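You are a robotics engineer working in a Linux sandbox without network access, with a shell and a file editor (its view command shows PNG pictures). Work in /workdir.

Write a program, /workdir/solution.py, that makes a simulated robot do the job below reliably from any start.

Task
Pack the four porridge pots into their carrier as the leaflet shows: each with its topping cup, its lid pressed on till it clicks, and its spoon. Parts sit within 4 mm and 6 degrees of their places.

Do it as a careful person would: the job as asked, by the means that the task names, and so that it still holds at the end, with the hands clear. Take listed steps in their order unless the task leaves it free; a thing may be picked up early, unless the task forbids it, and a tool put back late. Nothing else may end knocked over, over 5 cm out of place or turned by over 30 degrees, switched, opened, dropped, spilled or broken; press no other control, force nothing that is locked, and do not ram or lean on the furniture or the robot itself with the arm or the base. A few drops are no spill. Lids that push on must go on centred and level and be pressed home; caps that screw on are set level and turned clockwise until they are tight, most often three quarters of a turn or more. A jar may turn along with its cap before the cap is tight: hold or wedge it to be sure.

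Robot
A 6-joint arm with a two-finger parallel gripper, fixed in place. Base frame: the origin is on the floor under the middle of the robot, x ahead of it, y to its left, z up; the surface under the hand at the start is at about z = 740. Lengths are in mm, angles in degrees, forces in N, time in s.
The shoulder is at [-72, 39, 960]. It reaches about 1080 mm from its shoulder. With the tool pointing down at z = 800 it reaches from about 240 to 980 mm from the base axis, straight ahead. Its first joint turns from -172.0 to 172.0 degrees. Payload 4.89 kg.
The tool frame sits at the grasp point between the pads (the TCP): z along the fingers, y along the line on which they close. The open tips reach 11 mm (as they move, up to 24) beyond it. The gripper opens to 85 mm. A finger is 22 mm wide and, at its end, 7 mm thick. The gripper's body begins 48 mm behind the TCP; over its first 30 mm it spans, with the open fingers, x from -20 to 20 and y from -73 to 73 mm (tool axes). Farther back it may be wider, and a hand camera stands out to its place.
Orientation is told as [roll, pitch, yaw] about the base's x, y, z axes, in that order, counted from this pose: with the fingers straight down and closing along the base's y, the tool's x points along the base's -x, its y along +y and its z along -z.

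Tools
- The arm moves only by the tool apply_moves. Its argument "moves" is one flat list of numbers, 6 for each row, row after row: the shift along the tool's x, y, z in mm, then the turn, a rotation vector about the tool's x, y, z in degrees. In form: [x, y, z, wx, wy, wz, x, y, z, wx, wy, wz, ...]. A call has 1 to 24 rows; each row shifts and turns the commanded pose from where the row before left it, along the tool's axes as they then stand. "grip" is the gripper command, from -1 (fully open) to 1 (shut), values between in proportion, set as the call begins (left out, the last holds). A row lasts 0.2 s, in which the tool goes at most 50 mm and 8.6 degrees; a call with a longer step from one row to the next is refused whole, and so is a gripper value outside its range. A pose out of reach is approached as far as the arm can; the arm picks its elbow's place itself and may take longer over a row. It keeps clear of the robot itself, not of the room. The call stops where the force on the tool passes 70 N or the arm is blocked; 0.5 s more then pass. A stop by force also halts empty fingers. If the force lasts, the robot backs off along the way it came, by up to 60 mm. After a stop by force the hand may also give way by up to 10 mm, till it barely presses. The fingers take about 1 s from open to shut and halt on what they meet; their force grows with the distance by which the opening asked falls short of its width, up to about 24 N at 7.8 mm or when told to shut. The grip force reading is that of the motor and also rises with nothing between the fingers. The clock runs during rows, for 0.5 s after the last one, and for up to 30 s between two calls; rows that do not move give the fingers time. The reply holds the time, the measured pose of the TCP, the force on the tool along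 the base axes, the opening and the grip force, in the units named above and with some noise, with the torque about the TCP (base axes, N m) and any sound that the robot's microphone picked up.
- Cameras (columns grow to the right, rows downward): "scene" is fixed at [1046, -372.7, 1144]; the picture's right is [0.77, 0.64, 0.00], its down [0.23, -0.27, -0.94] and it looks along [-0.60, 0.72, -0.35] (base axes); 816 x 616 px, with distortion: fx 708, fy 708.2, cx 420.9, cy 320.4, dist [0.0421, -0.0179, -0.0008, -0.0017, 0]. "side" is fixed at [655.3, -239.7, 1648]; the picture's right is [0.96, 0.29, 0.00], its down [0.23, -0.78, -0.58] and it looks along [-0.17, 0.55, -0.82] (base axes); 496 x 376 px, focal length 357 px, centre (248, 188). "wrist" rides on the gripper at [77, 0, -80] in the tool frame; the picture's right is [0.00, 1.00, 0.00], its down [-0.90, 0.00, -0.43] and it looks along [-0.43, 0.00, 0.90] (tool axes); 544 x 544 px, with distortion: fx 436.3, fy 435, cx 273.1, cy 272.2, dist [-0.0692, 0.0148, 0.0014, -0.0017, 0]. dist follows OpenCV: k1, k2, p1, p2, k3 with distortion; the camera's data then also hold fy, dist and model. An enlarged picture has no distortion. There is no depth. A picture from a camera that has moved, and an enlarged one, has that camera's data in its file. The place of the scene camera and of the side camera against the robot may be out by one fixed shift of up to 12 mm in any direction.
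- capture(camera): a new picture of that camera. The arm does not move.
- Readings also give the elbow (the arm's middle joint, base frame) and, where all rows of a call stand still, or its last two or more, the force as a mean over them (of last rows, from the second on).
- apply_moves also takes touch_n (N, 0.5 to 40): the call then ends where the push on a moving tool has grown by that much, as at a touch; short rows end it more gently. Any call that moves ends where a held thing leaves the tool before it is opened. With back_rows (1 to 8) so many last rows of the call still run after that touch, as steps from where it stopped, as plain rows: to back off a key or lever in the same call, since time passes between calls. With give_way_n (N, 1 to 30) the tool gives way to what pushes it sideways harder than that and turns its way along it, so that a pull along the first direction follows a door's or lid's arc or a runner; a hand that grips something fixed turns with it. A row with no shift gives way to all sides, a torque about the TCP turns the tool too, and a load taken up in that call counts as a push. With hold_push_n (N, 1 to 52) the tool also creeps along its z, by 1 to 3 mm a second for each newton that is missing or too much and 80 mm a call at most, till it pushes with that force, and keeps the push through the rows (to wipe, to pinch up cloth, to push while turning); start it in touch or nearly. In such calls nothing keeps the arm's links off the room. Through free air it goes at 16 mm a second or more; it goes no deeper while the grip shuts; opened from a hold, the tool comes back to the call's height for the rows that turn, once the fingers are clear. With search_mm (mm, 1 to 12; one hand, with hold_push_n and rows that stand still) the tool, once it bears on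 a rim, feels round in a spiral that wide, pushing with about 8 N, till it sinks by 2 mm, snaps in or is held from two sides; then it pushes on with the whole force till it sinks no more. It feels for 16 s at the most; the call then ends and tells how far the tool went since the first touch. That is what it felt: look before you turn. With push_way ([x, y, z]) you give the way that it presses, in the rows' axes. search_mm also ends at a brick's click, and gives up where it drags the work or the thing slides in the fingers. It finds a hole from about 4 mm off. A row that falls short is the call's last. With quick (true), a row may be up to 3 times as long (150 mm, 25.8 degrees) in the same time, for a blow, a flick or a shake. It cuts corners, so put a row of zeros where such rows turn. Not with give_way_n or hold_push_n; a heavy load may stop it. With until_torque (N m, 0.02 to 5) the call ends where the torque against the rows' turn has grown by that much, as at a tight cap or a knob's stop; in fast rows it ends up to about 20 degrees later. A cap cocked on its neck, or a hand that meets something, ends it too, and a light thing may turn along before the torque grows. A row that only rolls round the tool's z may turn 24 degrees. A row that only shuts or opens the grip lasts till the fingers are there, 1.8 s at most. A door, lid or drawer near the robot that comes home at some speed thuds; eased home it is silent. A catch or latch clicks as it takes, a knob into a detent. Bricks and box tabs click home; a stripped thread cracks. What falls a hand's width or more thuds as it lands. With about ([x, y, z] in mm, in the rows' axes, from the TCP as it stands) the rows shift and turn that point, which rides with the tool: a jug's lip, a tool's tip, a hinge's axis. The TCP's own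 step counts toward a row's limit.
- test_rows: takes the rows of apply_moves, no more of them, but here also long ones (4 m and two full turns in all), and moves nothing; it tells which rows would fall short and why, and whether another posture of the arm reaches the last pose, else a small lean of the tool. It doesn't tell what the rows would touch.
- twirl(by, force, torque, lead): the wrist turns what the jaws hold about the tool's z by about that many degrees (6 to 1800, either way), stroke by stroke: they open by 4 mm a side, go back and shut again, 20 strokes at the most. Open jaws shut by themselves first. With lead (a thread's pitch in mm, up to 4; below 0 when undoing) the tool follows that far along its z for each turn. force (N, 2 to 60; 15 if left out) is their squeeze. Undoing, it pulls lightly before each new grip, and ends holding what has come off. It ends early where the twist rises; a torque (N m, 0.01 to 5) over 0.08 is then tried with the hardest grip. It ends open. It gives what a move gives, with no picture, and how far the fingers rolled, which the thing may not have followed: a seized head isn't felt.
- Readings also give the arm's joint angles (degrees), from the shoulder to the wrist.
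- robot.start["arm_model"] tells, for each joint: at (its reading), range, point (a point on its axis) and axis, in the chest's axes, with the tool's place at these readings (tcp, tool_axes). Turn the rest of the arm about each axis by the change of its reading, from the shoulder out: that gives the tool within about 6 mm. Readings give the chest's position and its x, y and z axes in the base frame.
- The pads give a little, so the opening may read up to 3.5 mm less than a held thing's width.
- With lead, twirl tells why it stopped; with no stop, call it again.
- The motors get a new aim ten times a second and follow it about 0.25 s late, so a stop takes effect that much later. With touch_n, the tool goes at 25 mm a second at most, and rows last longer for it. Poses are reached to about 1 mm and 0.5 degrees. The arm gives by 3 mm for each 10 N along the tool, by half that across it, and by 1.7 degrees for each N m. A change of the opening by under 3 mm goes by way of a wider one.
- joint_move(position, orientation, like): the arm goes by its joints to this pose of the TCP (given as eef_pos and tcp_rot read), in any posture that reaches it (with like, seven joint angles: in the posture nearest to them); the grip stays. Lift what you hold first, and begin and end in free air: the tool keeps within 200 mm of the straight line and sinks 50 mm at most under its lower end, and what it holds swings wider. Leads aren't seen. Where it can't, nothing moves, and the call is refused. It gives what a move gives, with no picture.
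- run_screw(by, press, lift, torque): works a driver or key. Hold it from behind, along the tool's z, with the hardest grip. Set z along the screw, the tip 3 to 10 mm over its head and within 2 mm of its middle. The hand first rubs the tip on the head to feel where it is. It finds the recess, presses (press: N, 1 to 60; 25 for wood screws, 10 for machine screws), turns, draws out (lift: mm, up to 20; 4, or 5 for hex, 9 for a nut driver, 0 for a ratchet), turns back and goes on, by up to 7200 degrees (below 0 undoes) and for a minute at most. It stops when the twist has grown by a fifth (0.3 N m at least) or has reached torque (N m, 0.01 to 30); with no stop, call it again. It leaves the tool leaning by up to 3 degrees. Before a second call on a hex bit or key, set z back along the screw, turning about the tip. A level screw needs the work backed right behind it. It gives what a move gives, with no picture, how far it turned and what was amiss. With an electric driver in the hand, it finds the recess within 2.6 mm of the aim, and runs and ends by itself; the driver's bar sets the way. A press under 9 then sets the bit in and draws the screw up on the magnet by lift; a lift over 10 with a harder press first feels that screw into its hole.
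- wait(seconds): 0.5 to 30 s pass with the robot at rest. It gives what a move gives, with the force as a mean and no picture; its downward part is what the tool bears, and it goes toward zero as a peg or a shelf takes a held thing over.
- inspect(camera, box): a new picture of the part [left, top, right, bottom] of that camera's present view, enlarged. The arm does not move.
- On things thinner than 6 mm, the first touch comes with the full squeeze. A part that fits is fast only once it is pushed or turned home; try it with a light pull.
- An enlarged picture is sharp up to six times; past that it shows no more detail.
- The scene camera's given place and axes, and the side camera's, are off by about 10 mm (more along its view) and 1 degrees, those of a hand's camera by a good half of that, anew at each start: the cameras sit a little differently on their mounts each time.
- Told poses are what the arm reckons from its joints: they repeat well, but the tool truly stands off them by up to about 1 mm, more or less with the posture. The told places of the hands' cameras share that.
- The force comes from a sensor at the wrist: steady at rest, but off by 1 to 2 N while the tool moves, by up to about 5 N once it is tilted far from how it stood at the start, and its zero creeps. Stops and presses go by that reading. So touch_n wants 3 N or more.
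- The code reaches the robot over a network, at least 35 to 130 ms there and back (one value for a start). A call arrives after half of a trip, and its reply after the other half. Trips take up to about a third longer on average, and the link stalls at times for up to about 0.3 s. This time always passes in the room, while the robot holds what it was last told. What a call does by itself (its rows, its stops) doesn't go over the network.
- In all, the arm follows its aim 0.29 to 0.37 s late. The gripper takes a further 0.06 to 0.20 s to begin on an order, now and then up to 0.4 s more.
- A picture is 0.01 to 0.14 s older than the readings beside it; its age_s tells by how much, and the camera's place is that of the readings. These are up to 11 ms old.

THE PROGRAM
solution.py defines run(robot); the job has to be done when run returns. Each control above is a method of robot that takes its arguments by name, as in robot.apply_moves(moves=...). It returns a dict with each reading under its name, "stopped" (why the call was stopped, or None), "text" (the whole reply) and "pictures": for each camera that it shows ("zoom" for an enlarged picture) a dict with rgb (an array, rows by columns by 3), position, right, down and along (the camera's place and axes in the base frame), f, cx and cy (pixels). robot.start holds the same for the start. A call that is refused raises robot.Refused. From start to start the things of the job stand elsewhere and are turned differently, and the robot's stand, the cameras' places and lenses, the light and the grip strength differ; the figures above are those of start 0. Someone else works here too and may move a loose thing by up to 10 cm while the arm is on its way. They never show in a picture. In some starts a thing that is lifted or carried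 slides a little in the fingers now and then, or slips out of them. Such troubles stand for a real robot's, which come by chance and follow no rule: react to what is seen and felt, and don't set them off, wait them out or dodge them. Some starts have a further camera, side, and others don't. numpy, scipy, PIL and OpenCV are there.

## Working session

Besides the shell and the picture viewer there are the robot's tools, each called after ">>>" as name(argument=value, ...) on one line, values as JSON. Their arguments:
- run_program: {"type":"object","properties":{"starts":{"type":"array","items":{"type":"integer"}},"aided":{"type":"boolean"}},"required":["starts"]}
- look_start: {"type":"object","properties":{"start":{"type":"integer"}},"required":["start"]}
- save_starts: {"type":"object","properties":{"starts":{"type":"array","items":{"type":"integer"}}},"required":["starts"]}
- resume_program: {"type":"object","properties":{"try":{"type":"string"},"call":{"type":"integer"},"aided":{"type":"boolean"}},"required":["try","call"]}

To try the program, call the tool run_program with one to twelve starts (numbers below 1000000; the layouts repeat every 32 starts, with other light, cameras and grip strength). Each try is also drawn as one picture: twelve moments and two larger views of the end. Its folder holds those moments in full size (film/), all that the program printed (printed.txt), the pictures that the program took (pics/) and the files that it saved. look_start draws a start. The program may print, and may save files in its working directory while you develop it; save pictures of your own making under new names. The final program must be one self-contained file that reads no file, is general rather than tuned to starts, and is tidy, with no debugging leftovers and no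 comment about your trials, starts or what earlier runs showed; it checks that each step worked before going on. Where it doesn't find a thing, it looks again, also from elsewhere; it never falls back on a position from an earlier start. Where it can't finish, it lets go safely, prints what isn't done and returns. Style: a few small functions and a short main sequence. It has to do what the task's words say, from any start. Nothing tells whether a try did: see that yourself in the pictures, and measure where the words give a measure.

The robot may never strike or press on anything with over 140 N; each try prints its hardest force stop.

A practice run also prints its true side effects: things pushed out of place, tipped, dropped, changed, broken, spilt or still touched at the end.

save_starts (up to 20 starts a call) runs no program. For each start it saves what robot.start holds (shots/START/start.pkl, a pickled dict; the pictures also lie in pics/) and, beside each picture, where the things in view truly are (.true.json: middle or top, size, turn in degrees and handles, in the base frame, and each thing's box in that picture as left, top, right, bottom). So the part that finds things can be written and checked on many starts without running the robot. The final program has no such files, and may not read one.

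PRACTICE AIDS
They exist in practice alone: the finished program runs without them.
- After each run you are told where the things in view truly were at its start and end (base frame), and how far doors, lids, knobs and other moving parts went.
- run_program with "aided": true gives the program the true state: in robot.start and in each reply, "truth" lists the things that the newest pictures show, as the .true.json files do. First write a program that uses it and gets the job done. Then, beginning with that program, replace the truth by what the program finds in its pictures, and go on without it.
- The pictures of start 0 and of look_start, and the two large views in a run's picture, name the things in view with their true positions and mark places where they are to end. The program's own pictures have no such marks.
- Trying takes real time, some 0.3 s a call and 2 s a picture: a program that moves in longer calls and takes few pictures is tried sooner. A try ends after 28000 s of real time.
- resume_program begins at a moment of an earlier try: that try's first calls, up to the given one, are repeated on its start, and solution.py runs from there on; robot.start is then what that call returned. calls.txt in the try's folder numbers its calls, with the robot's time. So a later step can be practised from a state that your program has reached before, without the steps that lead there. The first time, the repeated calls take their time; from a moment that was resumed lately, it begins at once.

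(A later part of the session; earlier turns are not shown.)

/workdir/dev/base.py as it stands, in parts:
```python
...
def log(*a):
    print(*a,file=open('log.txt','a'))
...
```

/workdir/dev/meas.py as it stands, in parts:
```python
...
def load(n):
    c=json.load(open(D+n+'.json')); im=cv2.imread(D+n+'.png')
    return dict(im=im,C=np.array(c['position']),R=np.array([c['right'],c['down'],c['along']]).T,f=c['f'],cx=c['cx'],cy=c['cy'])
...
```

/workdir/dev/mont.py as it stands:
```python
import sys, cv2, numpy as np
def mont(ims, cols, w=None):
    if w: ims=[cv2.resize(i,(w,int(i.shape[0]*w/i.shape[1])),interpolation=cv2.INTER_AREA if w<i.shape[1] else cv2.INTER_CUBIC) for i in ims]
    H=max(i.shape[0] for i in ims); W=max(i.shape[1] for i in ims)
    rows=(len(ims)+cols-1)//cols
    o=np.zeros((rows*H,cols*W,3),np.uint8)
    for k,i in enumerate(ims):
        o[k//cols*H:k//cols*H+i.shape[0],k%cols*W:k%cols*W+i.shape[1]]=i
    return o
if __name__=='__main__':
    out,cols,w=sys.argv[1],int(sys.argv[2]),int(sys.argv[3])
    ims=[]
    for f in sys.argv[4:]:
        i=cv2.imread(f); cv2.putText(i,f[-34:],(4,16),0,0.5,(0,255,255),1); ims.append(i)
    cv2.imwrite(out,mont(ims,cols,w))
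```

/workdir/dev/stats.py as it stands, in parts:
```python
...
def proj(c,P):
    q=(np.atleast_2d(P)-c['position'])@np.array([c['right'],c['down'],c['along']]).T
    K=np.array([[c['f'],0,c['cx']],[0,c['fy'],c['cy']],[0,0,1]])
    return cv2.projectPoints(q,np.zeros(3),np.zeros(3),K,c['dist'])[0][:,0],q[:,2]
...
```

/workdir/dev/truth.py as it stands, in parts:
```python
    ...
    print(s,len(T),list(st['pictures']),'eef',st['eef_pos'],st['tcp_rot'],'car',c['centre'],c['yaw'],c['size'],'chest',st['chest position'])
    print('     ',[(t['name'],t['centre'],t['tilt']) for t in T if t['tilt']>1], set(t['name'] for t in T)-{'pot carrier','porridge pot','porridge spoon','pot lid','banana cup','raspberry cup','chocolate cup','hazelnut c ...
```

```bash
cd /workdir
mkdir -p src; cat > src/a_vision.py <<'E'
"""Pack four porridge pots, each with topping cup, lid and spoon, into their carrier.

Everything is located by fitting the parts' outlines to pictures from the wrist camera.
Poses are 4 x 4 matrices in the base frame; lengths are in mm, angles in degrees.
"""
from dataclasses import dataclass

import cv2
import numpy as np
from scipy.ndimage import gaussian_filter1d
from scipy.spatial.transform import Rotation

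TABLE, TRAY = 740.0, 750.0
X, Y, Z = np.eye(3)


# ---------------------------------------------------------------- geometry

def unit(v):
    return v / np.maximum(np.linalg.norm(v, axis=-1, keepdims=True), 1e-9)


def shift(offset):
    pose = np.eye(4)
    pose[:3, 3] = offset
    return pose


def turn(rotvec):
    pose = np.eye(4)
    pose[:3, :3] = Rotation.from_rotvec(rotvec, degrees=True).as_matrix()
    return pose


def apply(pose, points):
    return points @ pose[:3, :3].T + pose[:3, 3]


def inverse(pose):
    return np.linalg.inv(pose)


def heading(v):
    return np.degrees(np.arctan2(v[1], v[0]))


def angle(a, b):
    return np.degrees(np.arccos(np.clip(unit(a) @ unit(b), -1, 1)))


def line(a, b, count):
    """Points on a segment, each followed by its tangent."""
    a, b = np.array(a, float), np.array(b, float)
    points = a + (np.arange(count)[:, None] + 0.5) / count * (b - a)
    return np.hstack([points, np.tile(b - a, (count, 1))])


def ellipse(centre, u, v, count):
    t = np.linspace(0, 2 * np.pi, count, endpoint=False)[:, None]
    return np.hstack([centre + np.cos(t) * u + np.sin(t) * v, np.cos(t) * v - np.sin(t) * u])


def rectangle(centre, u, v, counts):
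    corners = [centre - u - v, centre + u - v, centre + u + v, centre - u + v]
    return np.vstack([line(corners[k - 1], corners[k], counts[(k + 1) % 2]) for k in range(4)])


def box_corners(low, high):
    return np.stack(np.meshgrid(*zip(low, high)), -1).reshape(-1, 3).astype(float)


# ---------------------------------------------------------------- shapes
# A shape tells its edges as seen from an eye, and what fills a point of its own frame:
# 0 air, 1 material of the part's colour, 2 other material.

class Round:
    """A solid of revolution about z: an outer profile of (z, radius) and a bore."""

    def __init__(self, name, profile, bore, rings, plain=(0, 0), filling=None):
        self.name, self.bore, self.plain, self.filling = name, bore, plain, filling
        self.zs, self.rs = np.array(profile, float).T
        self.height = self.zs[-1]
        self.centre = Z * self.height / 2
        self.rings = np.vstack([ellipse(Z * z, X * r, Y * r, 44) for z, r in rings])
        self.hull = np.vstack([ellipse(Z * z, X * r, Y * r, 16)[:, :3] for z, r in profile])

    def solid(self, p):
        return np.hypot(p[..., 0], p[..., 1]) < np.interp(p[..., 2], self.zs, self.rs, 0, 0)

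    def material(self, p):
        radius, low, high = self.bore
        z, inner = p[..., 2], np.hypot(p[..., 0], p[..., 1]) < radius
        wall = np.where((z > self.plain[0]) & (z < self.plain[1]) & (np.hypot(p[..., 0], p[..., 1]) > radius + 1), 2, 1)
        core = np.where((z > low) & (z < high), 0, np.where(z > 3, self.filling or 1, wall))
        return self.solid(p) * np.where(inner, core, wall)

    def edges(self, eye):
        found = [self.rings]
        for z0, z1, r0, r1 in zip(self.zs, self.zs[1:], self.rs, self.rs[1:]):
            grazing = (r0 + (r1 - r0) * (eye[2] - z0) / max(z1 - z0, 1e-6)) / np.hypot(*eye[:2])
            if z1 - z0 > 5 and abs(grazing) < 1:
                for a in np.arctan2(eye[1], eye[0]) + np.arccos(grazing) * np.array([-1, 1]):
                    out = np.array([np.cos(a), np.sin(a), 0])
                    found.append(line(out * r0 + Z * z0, out * r1 + Z * z1, int((z1 - z0) / 3.5)))
        return np.vstack(found)


class Spoon:
    """Stands on its handle, wide along x, with the bowl's hollow facing -y."""
    name, height, centre = "spoon", 109.0, Z * 54.5
    hull = np.vstack([box_corners((-5, -2, 0), (5, 2, 75)), box_corners((-12.5, -3, 80), (12.5, 3.5, 109))])
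    outline = np.vstack(
        [line((x, y, 0), (x, y, 74), 20) for x in (-5, 5) for y in (-2, 2)]
        + [rectangle(Z * 0.0, X * 5, Y * 2, (4, 2))]
        + [ellipse(np.array([0, y, 91]), X * 12.5 * k, Z * 18 * k, n)
           for y, k, n in ((-3, 1, 36), (-1.8, 1, 36), (1.2, 0.72, 24), (3, 0.3, 10))])

    def solid(self, p):
        x, y, z = np.moveaxis(p, -1, 0)
        bowl = np.hypot(x / 12.5, (z - 91) / 18)
        handle = (abs(x) < 5) & (abs(y) < 2) & (z > 0) & (z < 76)
        return handle | ((bowl < 1) & (y > -3) & (y < np.interp(bowl, (0, 0.3, 0.72, 1), (3.5, 3, 1.2, -1.8))))

    material = solid

    def edges(self, eye):
        return self.outline


class Carrier:
    """Four holes along x, each with a spoon slot on its -y side."""
    name, height, centre = "carrier", 33.0, Z * 16.5
    holes = np.array([[x, 14.0, 33.0] for x in (-120, -40, 40, 120)])
    slots = np.array([[x, -38.0, 33.0] for x in (-120, -40, 40, 120)])
    hull = box_corners((-160, -52, 0), (160, 52, 33))
    outline = np.vstack([ellipse(hole, X * 27.4, Y * 27.4, 36) for hole in holes]
                        + [rectangle(slot, X * 6.3, Y * 3.3, (4, 2)) for slot in slots]
                        + [rectangle(Z * 33, X * 160, Y * 52, (30, 12))])

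    def solid(self, p):
        return (abs(p - self.centre) < (160, 52, 16.3)).all(-1)

    def material(self, p):
        return self.solid(p) * 2

    def edges(self, eye):
        return self.outline


POT = Round("pot", [(0, 24), (2, 26), (74.9, 26), (75, 29), (78, 29), (78.1, 26), (85, 26)], (24, 45, 99),
            [(0, 24), (2, 26), (35, 26), (60, 26), (75, 29), (78, 29), (85, 26), (85, 24)], (35, 60), 2)
CUP_PROFILE = [(0, 19), (17.9, 22.5), (18, 26), (28, 26)]
CUP_RINGS = [(0, 19), (18, 26), (28, 26), (28, 24.4)]
CUP = Round("cup", CUP_PROFILE, (24.4, 22, 99), CUP_RINGS)
LID = Round("lid", [(0, 29.4), (20, 29.4)], (27.5, -1, 17), [(0, 29.4), (0, 27.5), (20, 29.4)])
SPOON, CARRIER = Spoon(), Carrier()


@dataclass(eq=False)
class Thing:
    shape: object
    colour: str = None
    pose: np.ndarray = None

    @property
    def middle(self):
        return apply(self.pose, self.shape.centre)

    def at(self, pose):
        return Thing(self.shape, self.colour, pose)

    def __str__(self):
        return f"{self.colour} {self.shape.name}"


def tip_length(opening):
    """How far the fingertips reach beyond the TCP."""
    return np.interp(opening, (0, 10, 30, 52, 60, 70, 85), (24.3, 24.5, 23.6, 20.6, 19.1, 16.4, 11))


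def finger_boxes(opening):
    """Tip, finger and knuckle of either finger, as opposite corners in the tool frame."""
    tip, half = tip_length(opening), opening / 2
    return [((-x, side * half, tip - back), (x, side * (half + y), tip - front))
            for side in (-1, 1) for x, y, front, back in ((11, 8, 0, 7), (11, 14, 7, 38), (19, 31, 38, 62))]


# ---------------------------------------------------------------- pictures

# Ranges of hue (degrees) and saturation once the picture is white-balanced.
COLOURS = {"red": (-7, 12, 0.40, 2), "yellow": (36.5, 64, 0.47, 2), "green": (90, 175, 0.24, 2),
           "blue": (200, 245, 0.30, 2), "raspberry": (-45, -6, 0.22, 2), "hazelnut": (10, 28, 0.54, 2),
           "banana": (37.5, 64, 0.14, 0.5), "chocolate": (-99, 400, -1, 0.36), "white": (-99, 400, -1, 0.16)}


def white_balance(pictures):
    """The colour of the trays and walls, which are the commonest pale things."""
    pixels = np.vstack([p["rgb"][::5, ::5].reshape(-1, 3) for p in pictures]).astype(np.float32)
    top = pixels.max(1)
    pixels = pixels[(pixels.min(1) > 0.7 * top) & (top > 90) & (top < 250)]
    tints = pixels / pixels.mean(1, keepdims=True)
    tint = np.median(tints, 0)
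    for _ in range(3):
        tint = np.median(tints[np.argsort(abs(tints - tint).max(1))[:len(tints) // 2]], 0)
    return tint


def sample(image, uv):
    flat = np.clip(uv, -9, 9999).reshape(len(uv), -1, 2).astype(np.float32)
    values = cv2.remap(image, flat, None, cv2.INTER_LINEAR, borderMode=cv2.BORDER_CONSTANT)
    return values.reshape(uv.shape[:-1] + image.shape[2:])


class Lens:
    """What all pictures of one camera share: its colour cast and the error of its told place."""

    def __init__(self, tint):
        self.tint, self.error = tint, np.eye(4)


class View:
    def __init__(self, picture, lens, hand=None, opening=None):
        self.rgb, self.lens, self.hand = picture["rgb"], lens, hand
        self.told = shift(picture["position"])
        self.told[:3, :3] = Rotation.from_matrix(np.c_[picture["right"], picture["down"], picture["along"]]).as_matrix()
        self.focal = np.array([picture["f"], picture.get("fy", picture["f"])])
        self.principal = np.array([picture["cx"], picture["cy"]])
        self.dist = np.array(picture.get("dist", np.zeros(5)), float)
        self.tones = cv2.GaussianBlur(np.log(self.rgb.astype(np.float32) + 30), (0, 0), 0.6)
        self.masks = {}
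        self.free = np.zeros(self.rgb.shape[:2], np.float32)
        self.free[3:-3, 3:-3] = 1
        for low, high in finger_boxes(opening) if hand is not None else ():
            self.blank(self.free, apply(hand, box_corners(low, high)))

    @property
    def pose(self):
        return self.told @ self.lens.error

    @property
    def eye(self):
        return self.pose[:3, 3]

    def project(self, points):
        local = apply(inverse(self.pose), points)
        x, y = np.moveaxis(np.clip(local[..., :2] / np.maximum(local[..., 2:], 1), -2, 2), -1, 0)
        k1, k2, p1, p2, k3 = self.dist
        r2 = x * x + y * y
        radial = 1 + r2 * (k1 + r2 * (k2 + r2 * k3))
        bent = [x * radial + 2 * p1 * x * y + p2 * (r2 + 2 * x * x), y * radial + 2 * p2 * x * y + p1 * (r2 + 2 * y * y)]
        return np.stack(bent, -1) * self.focal + self.principal

    def on_plane(self, uv, z):
        """Where the rays of these pixels meet the level z."""
        flat = ((np.reshape(uv, (-1, 1, 2)) - self.principal) / self.focal).astype(float)
        rays = np.c_[cv2.undistortPoints(flat, np.eye(3), self.dist)[:, 0], np.ones(len(flat))] @ self.pose[:3, :3].T
        return self.eye + rays * (z - self.eye[2]) / np.minimum(rays[:, 2:], -1e-3)

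    def pixel_size(self, points):
        return (points - self.eye) @ self.pose[:3, 2] / self.focal[0]

    def sees(self, points):
        return sample(self.free, self.project(points)) > 0.9

    def blank(self, image, points):
        cv2.fillConvexPoly(image, cv2.convexHull(self.project(points).round().astype(np.int32)), 0)

    def mask(self, colour):
        """For each pixel, from 0 to 1, how well it has this colour."""
        if colour not in self.masks:
            balanced = cv2.GaussianBlur(self.rgb / self.lens.tint, (0, 0), 0.9).astype(np.float32)
            hue, saturation, value = cv2.split(cv2.cvtColor(balanced, cv2.COLOR_RGB2HSV))
            if colour == "slot":
                margin = (0.55 - value / (1 + cv2.morphologyEx(value, cv2.MORPH_CLOSE, np.ones((25, 25))))) / 0.1
            else:
                h0, h1, s0, s1 = COLOURS[colour]
                hue, value = (hue + 60) % 360 - 60, value / np.median(value)
                margin = np.minimum.reduce([(hue - h0) / 3, (h1 - hue) / 3, (saturation - s0) / 0.08,
                                            (s1 - saturation) / 0.08,
                                            {"chocolate": (0.55 - value) / 0.1, "white": (value - 0.6) / 0.1}
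                                            .get(colour, (value - 0.15) / 0.1)])
            self.masks[colour] = (np.clip(margin + 0.5, 0, 1) * 255).astype(np.uint8)
        return self.masks[colour]

    def blobs(self, colour, z, smallest, largest, free=None):
        """Middles, on the level z, of the patches of a colour with an area in this range (mm2)."""
        mask = (self.mask(colour) > 127) & ((self.free if free is None else free) > 0)
        _, _, stats, middles = cv2.connectedComponentsWithStats(mask.astype(np.uint8))
        places = self.on_plane(middles[1:], z) if len(middles) > 1 else np.zeros((0, 3))
        areas = stats[1:, cv2.CC_STAT_AREA] * self.pixel_size(places) ** 2
        return places[(areas > smallest) & (areas < largest) & (stats[1:, cv2.CC_STAT_AREA] > 5)]


# ---------------------------------------------------------------- outline fitting

RAY_STEPS = np.r_[np.arange(-90, -4, 1.6), np.arange(-4, 4, 0.4), np.arange(4, 70, 1.6)].astype(np.float32)


def hidden(points, eye, others):
    """Which of the points lie behind one of the other things."""
    rays, covered = unit(eye - points), np.zeros(len(points), bool)
    for other in others:
        radius = np.linalg.norm(other.shape.hull - other.shape.centre, axis=1).max()
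        nearest = ((other.middle - points) * rays).sum(1)
        near = (np.linalg.norm(points + rays * nearest[:, None] - other.middle, axis=1) < radius) & (nearest > -radius)
        if near.any():
            steps = np.maximum(nearest[near, None] + np.linspace(-radius, radius, 40), 2)
            path = points[near, None] + steps[..., None] * rays[near, None]
            covered[near] |= other.shape.solid(apply(inverse(other.pose), path)).any(1)
    return covered


def contour(thing, view, others=()):
    """The thing's visible edge points in its own frame, their normals across the line of sight, and their
    polarity: 1 where the thing's colour lies behind the normal only, -1 ahead of it only, else 0."""
    eye = apply(inverse(thing.pose), view.eye)
    edges = thing.shape.edges(eye)
    edges = edges[view.sees(apply(thing.pose, edges[:, :3]))]
    if len(edges):
        edges = edges[~hidden(apply(thing.pose, edges[:, :3]), view.eye, others)]
    points, rays = edges[:, :3], unit(edges[:, :3] - eye)
    normals = unit(np.cross(edges[:, 3:], rays))
    depth, painted = [], []
    for side in (-0.45, 0.45):
        path = (points + side * normals)[:, None].astype(np.float32) + rays[:, None].astype(np.float32) * RAY_STEPS[:, None]
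        material = thing.shape.material(path)
        first = (material > 0).argmax(1)
        hit = material[np.arange(len(points)), first]
        depth.append(np.where(hit > 0, RAY_STEPS[first], np.inf))
        painted.append((hit == 1).astype(int))
    seen = np.maximum(*depth) > -0.9
    return points[seen], normals[seen], (painted[0] - painted[1])[seen]


def match_edges(view, colour, points, normals, polarity, reach):
    """For each point the way (px) along its normal to the best edge within reach, and that edge's quality."""
    steps = np.arange(-reach - 3, reach + 3.1, 0.5)
    uv = view.project(points[:, None] + (normals * view.pixel_size(points)[:, None])[:, None] * steps[:, None])
    slope = np.linalg.norm(gaussian_filter1d(sample(view.tones, uv), 1.2, axis=1, order=1), axis=2)
    quality = slope / (slope + 0.015)
    if polarity.any():
        member = sample(view.mask(colour), uv) / 255.0
        drop = polarity[:, None] * (np.roll(member, 5, 1) - np.roll(member, -5, 1))
        quality = quality * np.where(polarity[:, None] == 0, 1, np.clip(0.15 + 1.3 * drop, 0, 1))
    peak = (slope >= np.roll(slope, 1, 1)) & (slope >= np.roll(slope, -1, 1)) & (abs(steps) <= reach)
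    quality = quality * peak * (sample(view.free, uv) > 0.9)
    best = (quality * np.exp(-0.5 * (steps / reach) ** 2)).argmax(1).clip(1, len(steps) - 2)
    rows = np.arange(len(points))
    before, top, after = (slope[rows, best + k] for k in (-1, 0, 1))
    between = np.clip((before - after) / np.minimum(before - 2 * top + after, -1e-9) / 2, -0.5, 0.5)
    return steps[best] + between * 0.5, quality[rows, best]


def fit(thing, views, spread, reaches=(10, 6, 4, 2.5, 2), others=(), calibrate=False):
    """Move the thing's pose till its edges lie on those in the views; tells the share that then does.
    spread is the pose's uncertainty: shifts along and turns about the base's axes. With calibrate
    the error of the camera's told place is fitted too."""
    stiffness = np.r_[1 / np.array(spread, float), np.array([0.15] * 3 + [1.0] * 3) if calibrate else []] ** 2
    moved, support = np.zeros(len(stiffness)), 0.0
    for stage, reach in enumerate(reaches):
        if stage % 2 == 0:
            contours = [(view, *contour(thing, view, others)) for view in views]
        rows, ways, weights, telling = [], [], [], []
        for view, points, normals, polarity in contours:
            use = (polarity != 0) | (reach < 5) | (not polarity.any())
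            if use.sum() < 8:
                continue
            points, normals = apply(thing.pose, points[use]), normals[use] @ thing.pose[:3, :3].T
            way, quality = match_edges(view, thing.colour, points, normals, polarity[use], reach)
            pull = normals / view.pixel_size(points)[:, None]
            row = [pull, np.radians(np.cross(points - thing.middle, pull))]
            if calibrate:
                row += [-pull @ view.pose[:3, :3], -np.radians(np.cross(points - view.eye, pull)) @ view.pose[:3, :3]]
            rows.append(np.hstack(row))
            ways.append(way)
            weights.append(quality ** 2)
            telling.append(np.where(polarity[use] != 0, 1, 0.3))
        if not rows:
            return 0.0
        rows, ways, weights, telling = map(np.concatenate, (rows, ways, weights, telling))
        step = np.zeros(len(stiffness))
        for scale in (0.6, 0.3, 0.2, 0.2):
            weight = weights / (1 + ((ways - rows @ step) / (scale * reach)) ** 2) * 4 / reach ** 2
            step = np.linalg.solve((rows.T * weight) @ rows + np.diag(stiffness), rows.T @ (weight * ways) - stiffness * moved)
        moved += step
        thing.pose = shift(thing.middle + step[:3]) @ turn(step[3:6]) @ shift(-thing.middle) @ thing.pose
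        if calibrate:
            views[0].lens.error = views[0].lens.error @ shift(step[6:9]) @ turn(step[9:])
        good = np.minimum(np.sqrt(weights) * 1.5, 1) * np.exp(-0.5 * ((ways - rows @ step) / 0.9) ** 2)
        support = good @ telling / (telling.sum() + 10)
    return support
E
cat > dev/data.py <<'E'
import pickle,glob,sys,numpy as np,cv2
sys.path.insert(0,'/workdir/dev')
from mont import mont
def load_src(*names):
    import types
    m=types.ModuleType('sol'); sys.modules['sol']=m
    exec(compile('\n'.join(open(f'/workdir/src/{n}.py').read() for n in names),'sol','exec'),m.__dict__); return m
def hand_of(S,r):
    p=S.shift(r['eef_pos']); p[:3,:3]=S.Rotation.from_euler('xyz',r['tcp_rot'],degrees=True).as_matrix()@np.diag([-1.,1,-1]); return p
def survey(S,f):
    st,out=pickle.load(open(f,'rb'))
    lens=S.Lens(S.white_balance([o['pic'] for o in out]))
    T=list(st['truth'])
    for o in out:
        for t in o['truth']:
            if not any(u['name']==t['name'] and np.linalg.norm(np.array(u['centre'])-t['centre'])<5 for u in T): T.append(t)
    return st,T,[S.View(o['pic'],lens,hand_of(S,o['move']),o['move']['width']) for o in out]
def draw(S,view,things,k=2,box=None):
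    im=cv2.resize(view.rgb[...,::-1].copy(),None,fx=k,fy=k,interpolation=cv2.INTER_CUBIC)
    im[cv2.resize(view.free,None,fx=k,fy=k)<.5]//=2
    for t in things:
        if t.pose is None: continue
        P,N,pol=S.contour(t,view,[o for o in things if o is not t and o.pose is not None])
        if not len(P): continue
        for (u,v),p in zip(view.project(S.apply(t.pose,P)),pol):
            cv2.circle(im,(int((u+.5)*k*16-8),int((v+.5)*k*16-8)),14,(255,0,255) if p else (255,255,0),-1,cv2.LINE_AA,4)
    return im
E
cat > dev/t1.py <<'E'
from data import *
import time
S=load_src('a_vision'); np.set_printoptions(suppress=True,precision=2,linewidth=200)
from scipy.optimize import least_squares
for f in sorted(glob.glob('/workdir/runs/009_*/data.pkl')):
    st,T,V=survey(S,f); t=[t for t in T if 'carrier' in t['name']][0]
    c=S.Thing(S.CARRIER,None,S.shift([*t['centre'][:2],740])@S.turn(S.Z*t['yaw']))
    t0=time.time()
    s0=S.fit(c,V[-2:],[20,20,.01,.01,.01,5],(24,16,12,8,6,4),calibrate=True)
    s=S.fit(c,V,[20,20,.01,.01,.01,5],(6,4,3,2,2),calibrate=True)
    e=V[0].lens.error
    # per view check
    pv=[]
    for v in V:
        d=c.at(c.pose); q=S.fit(d,[v],[20,20,.01,.01,.01,5],(3,2))
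        if q>.6: pv.append(np.linalg.norm(d.middle-c.middle))
    print(f[18:25],'%.2f %.2f'%(s0,s),c.middle[:2]-t['centre'][:2],'%.2f'%(S.heading(c.pose[:3,0])-t['yaw']),e[:3,3],S.Rotation.from_matrix(e[:3,:3]).as_rotvec(degrees=True),'%.1fs'%(time.time()-t0),np.array(pv))
cv2.imwrite('/workdir/view/a.png',mont([draw(S,v,[c]) for v in V[-2:]],2))
E
cd dev; python3 t1.py
```

```text
start32 0.68 0.55 [ 1.06 -0.98] -0.13 [ 2.22  4.97 -9.17] [1.18 0.57 0.24] 0.1s [0.04 0.02]
start33 0.67 0.63 [ 1.08 -0.32] 0.43 [ 1.47  6.12 22.53] [-0.4  -0.12  0.5 ] 0.2s []
start34 0.68 0.61 [-0.06 -0.62] -0.23 [ 5.61 -0.91 -2.84] [ 0.08  0.65 -0.11] 0.1s []
start37 0.63 0.63 [-0.61 -0.84] 0.03 [-0.86 -0.52 -2.45] [-0.86  0.37 -0.32] 0.2s [0.41 0.14]
start39 0.71 0.65 [-0.37  0.44] -0.37 [-2.26 -4.05  0.75] [ 0.09 -0.75 -0.34] 0.1s [0.44]
start40 0.63 0.59 [0.87 0.49] -0.11 [-5.32 -0.15 -1.85] [ 0.57 -0.38 -0.17] 0.2s []
start41 0.66 0.51 [-1.41  1.42] -0.08 [ 1.78 -4.02  7.31] [-0.36  0.21  0.22] 0.1s []
start42 0.72 0.54 [0.1  0.61] -0.06 [  4.67   2.92 -21.87] [-0.06 -0.01  0.5 ] 0.1s [0.32]
start43 0.63 0.62 [-0.14  0.26] -0.53 [-1.04 -4.98  6.99] [-0.07 -0.13 -0.1 ] 0.1s []
start44 0.69 0.61 [ 0.2  -0.03] -0.05 [-0.64  0.12 -1.21] [-0.07  0.28  0.37] 0.1s [0.19]
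start47 0.63 0.59 [0.06 1.26] 0.06 [1.61 9.71 5.39] [-0.25 -0.44 -0.22] 0.1s []
start48 0.62 0.62 [0.1  1.42] -0.01 [ 4.71 -1.91  6.44] [-0.07  0.22 -0.57] 0.1s [0.19]
```

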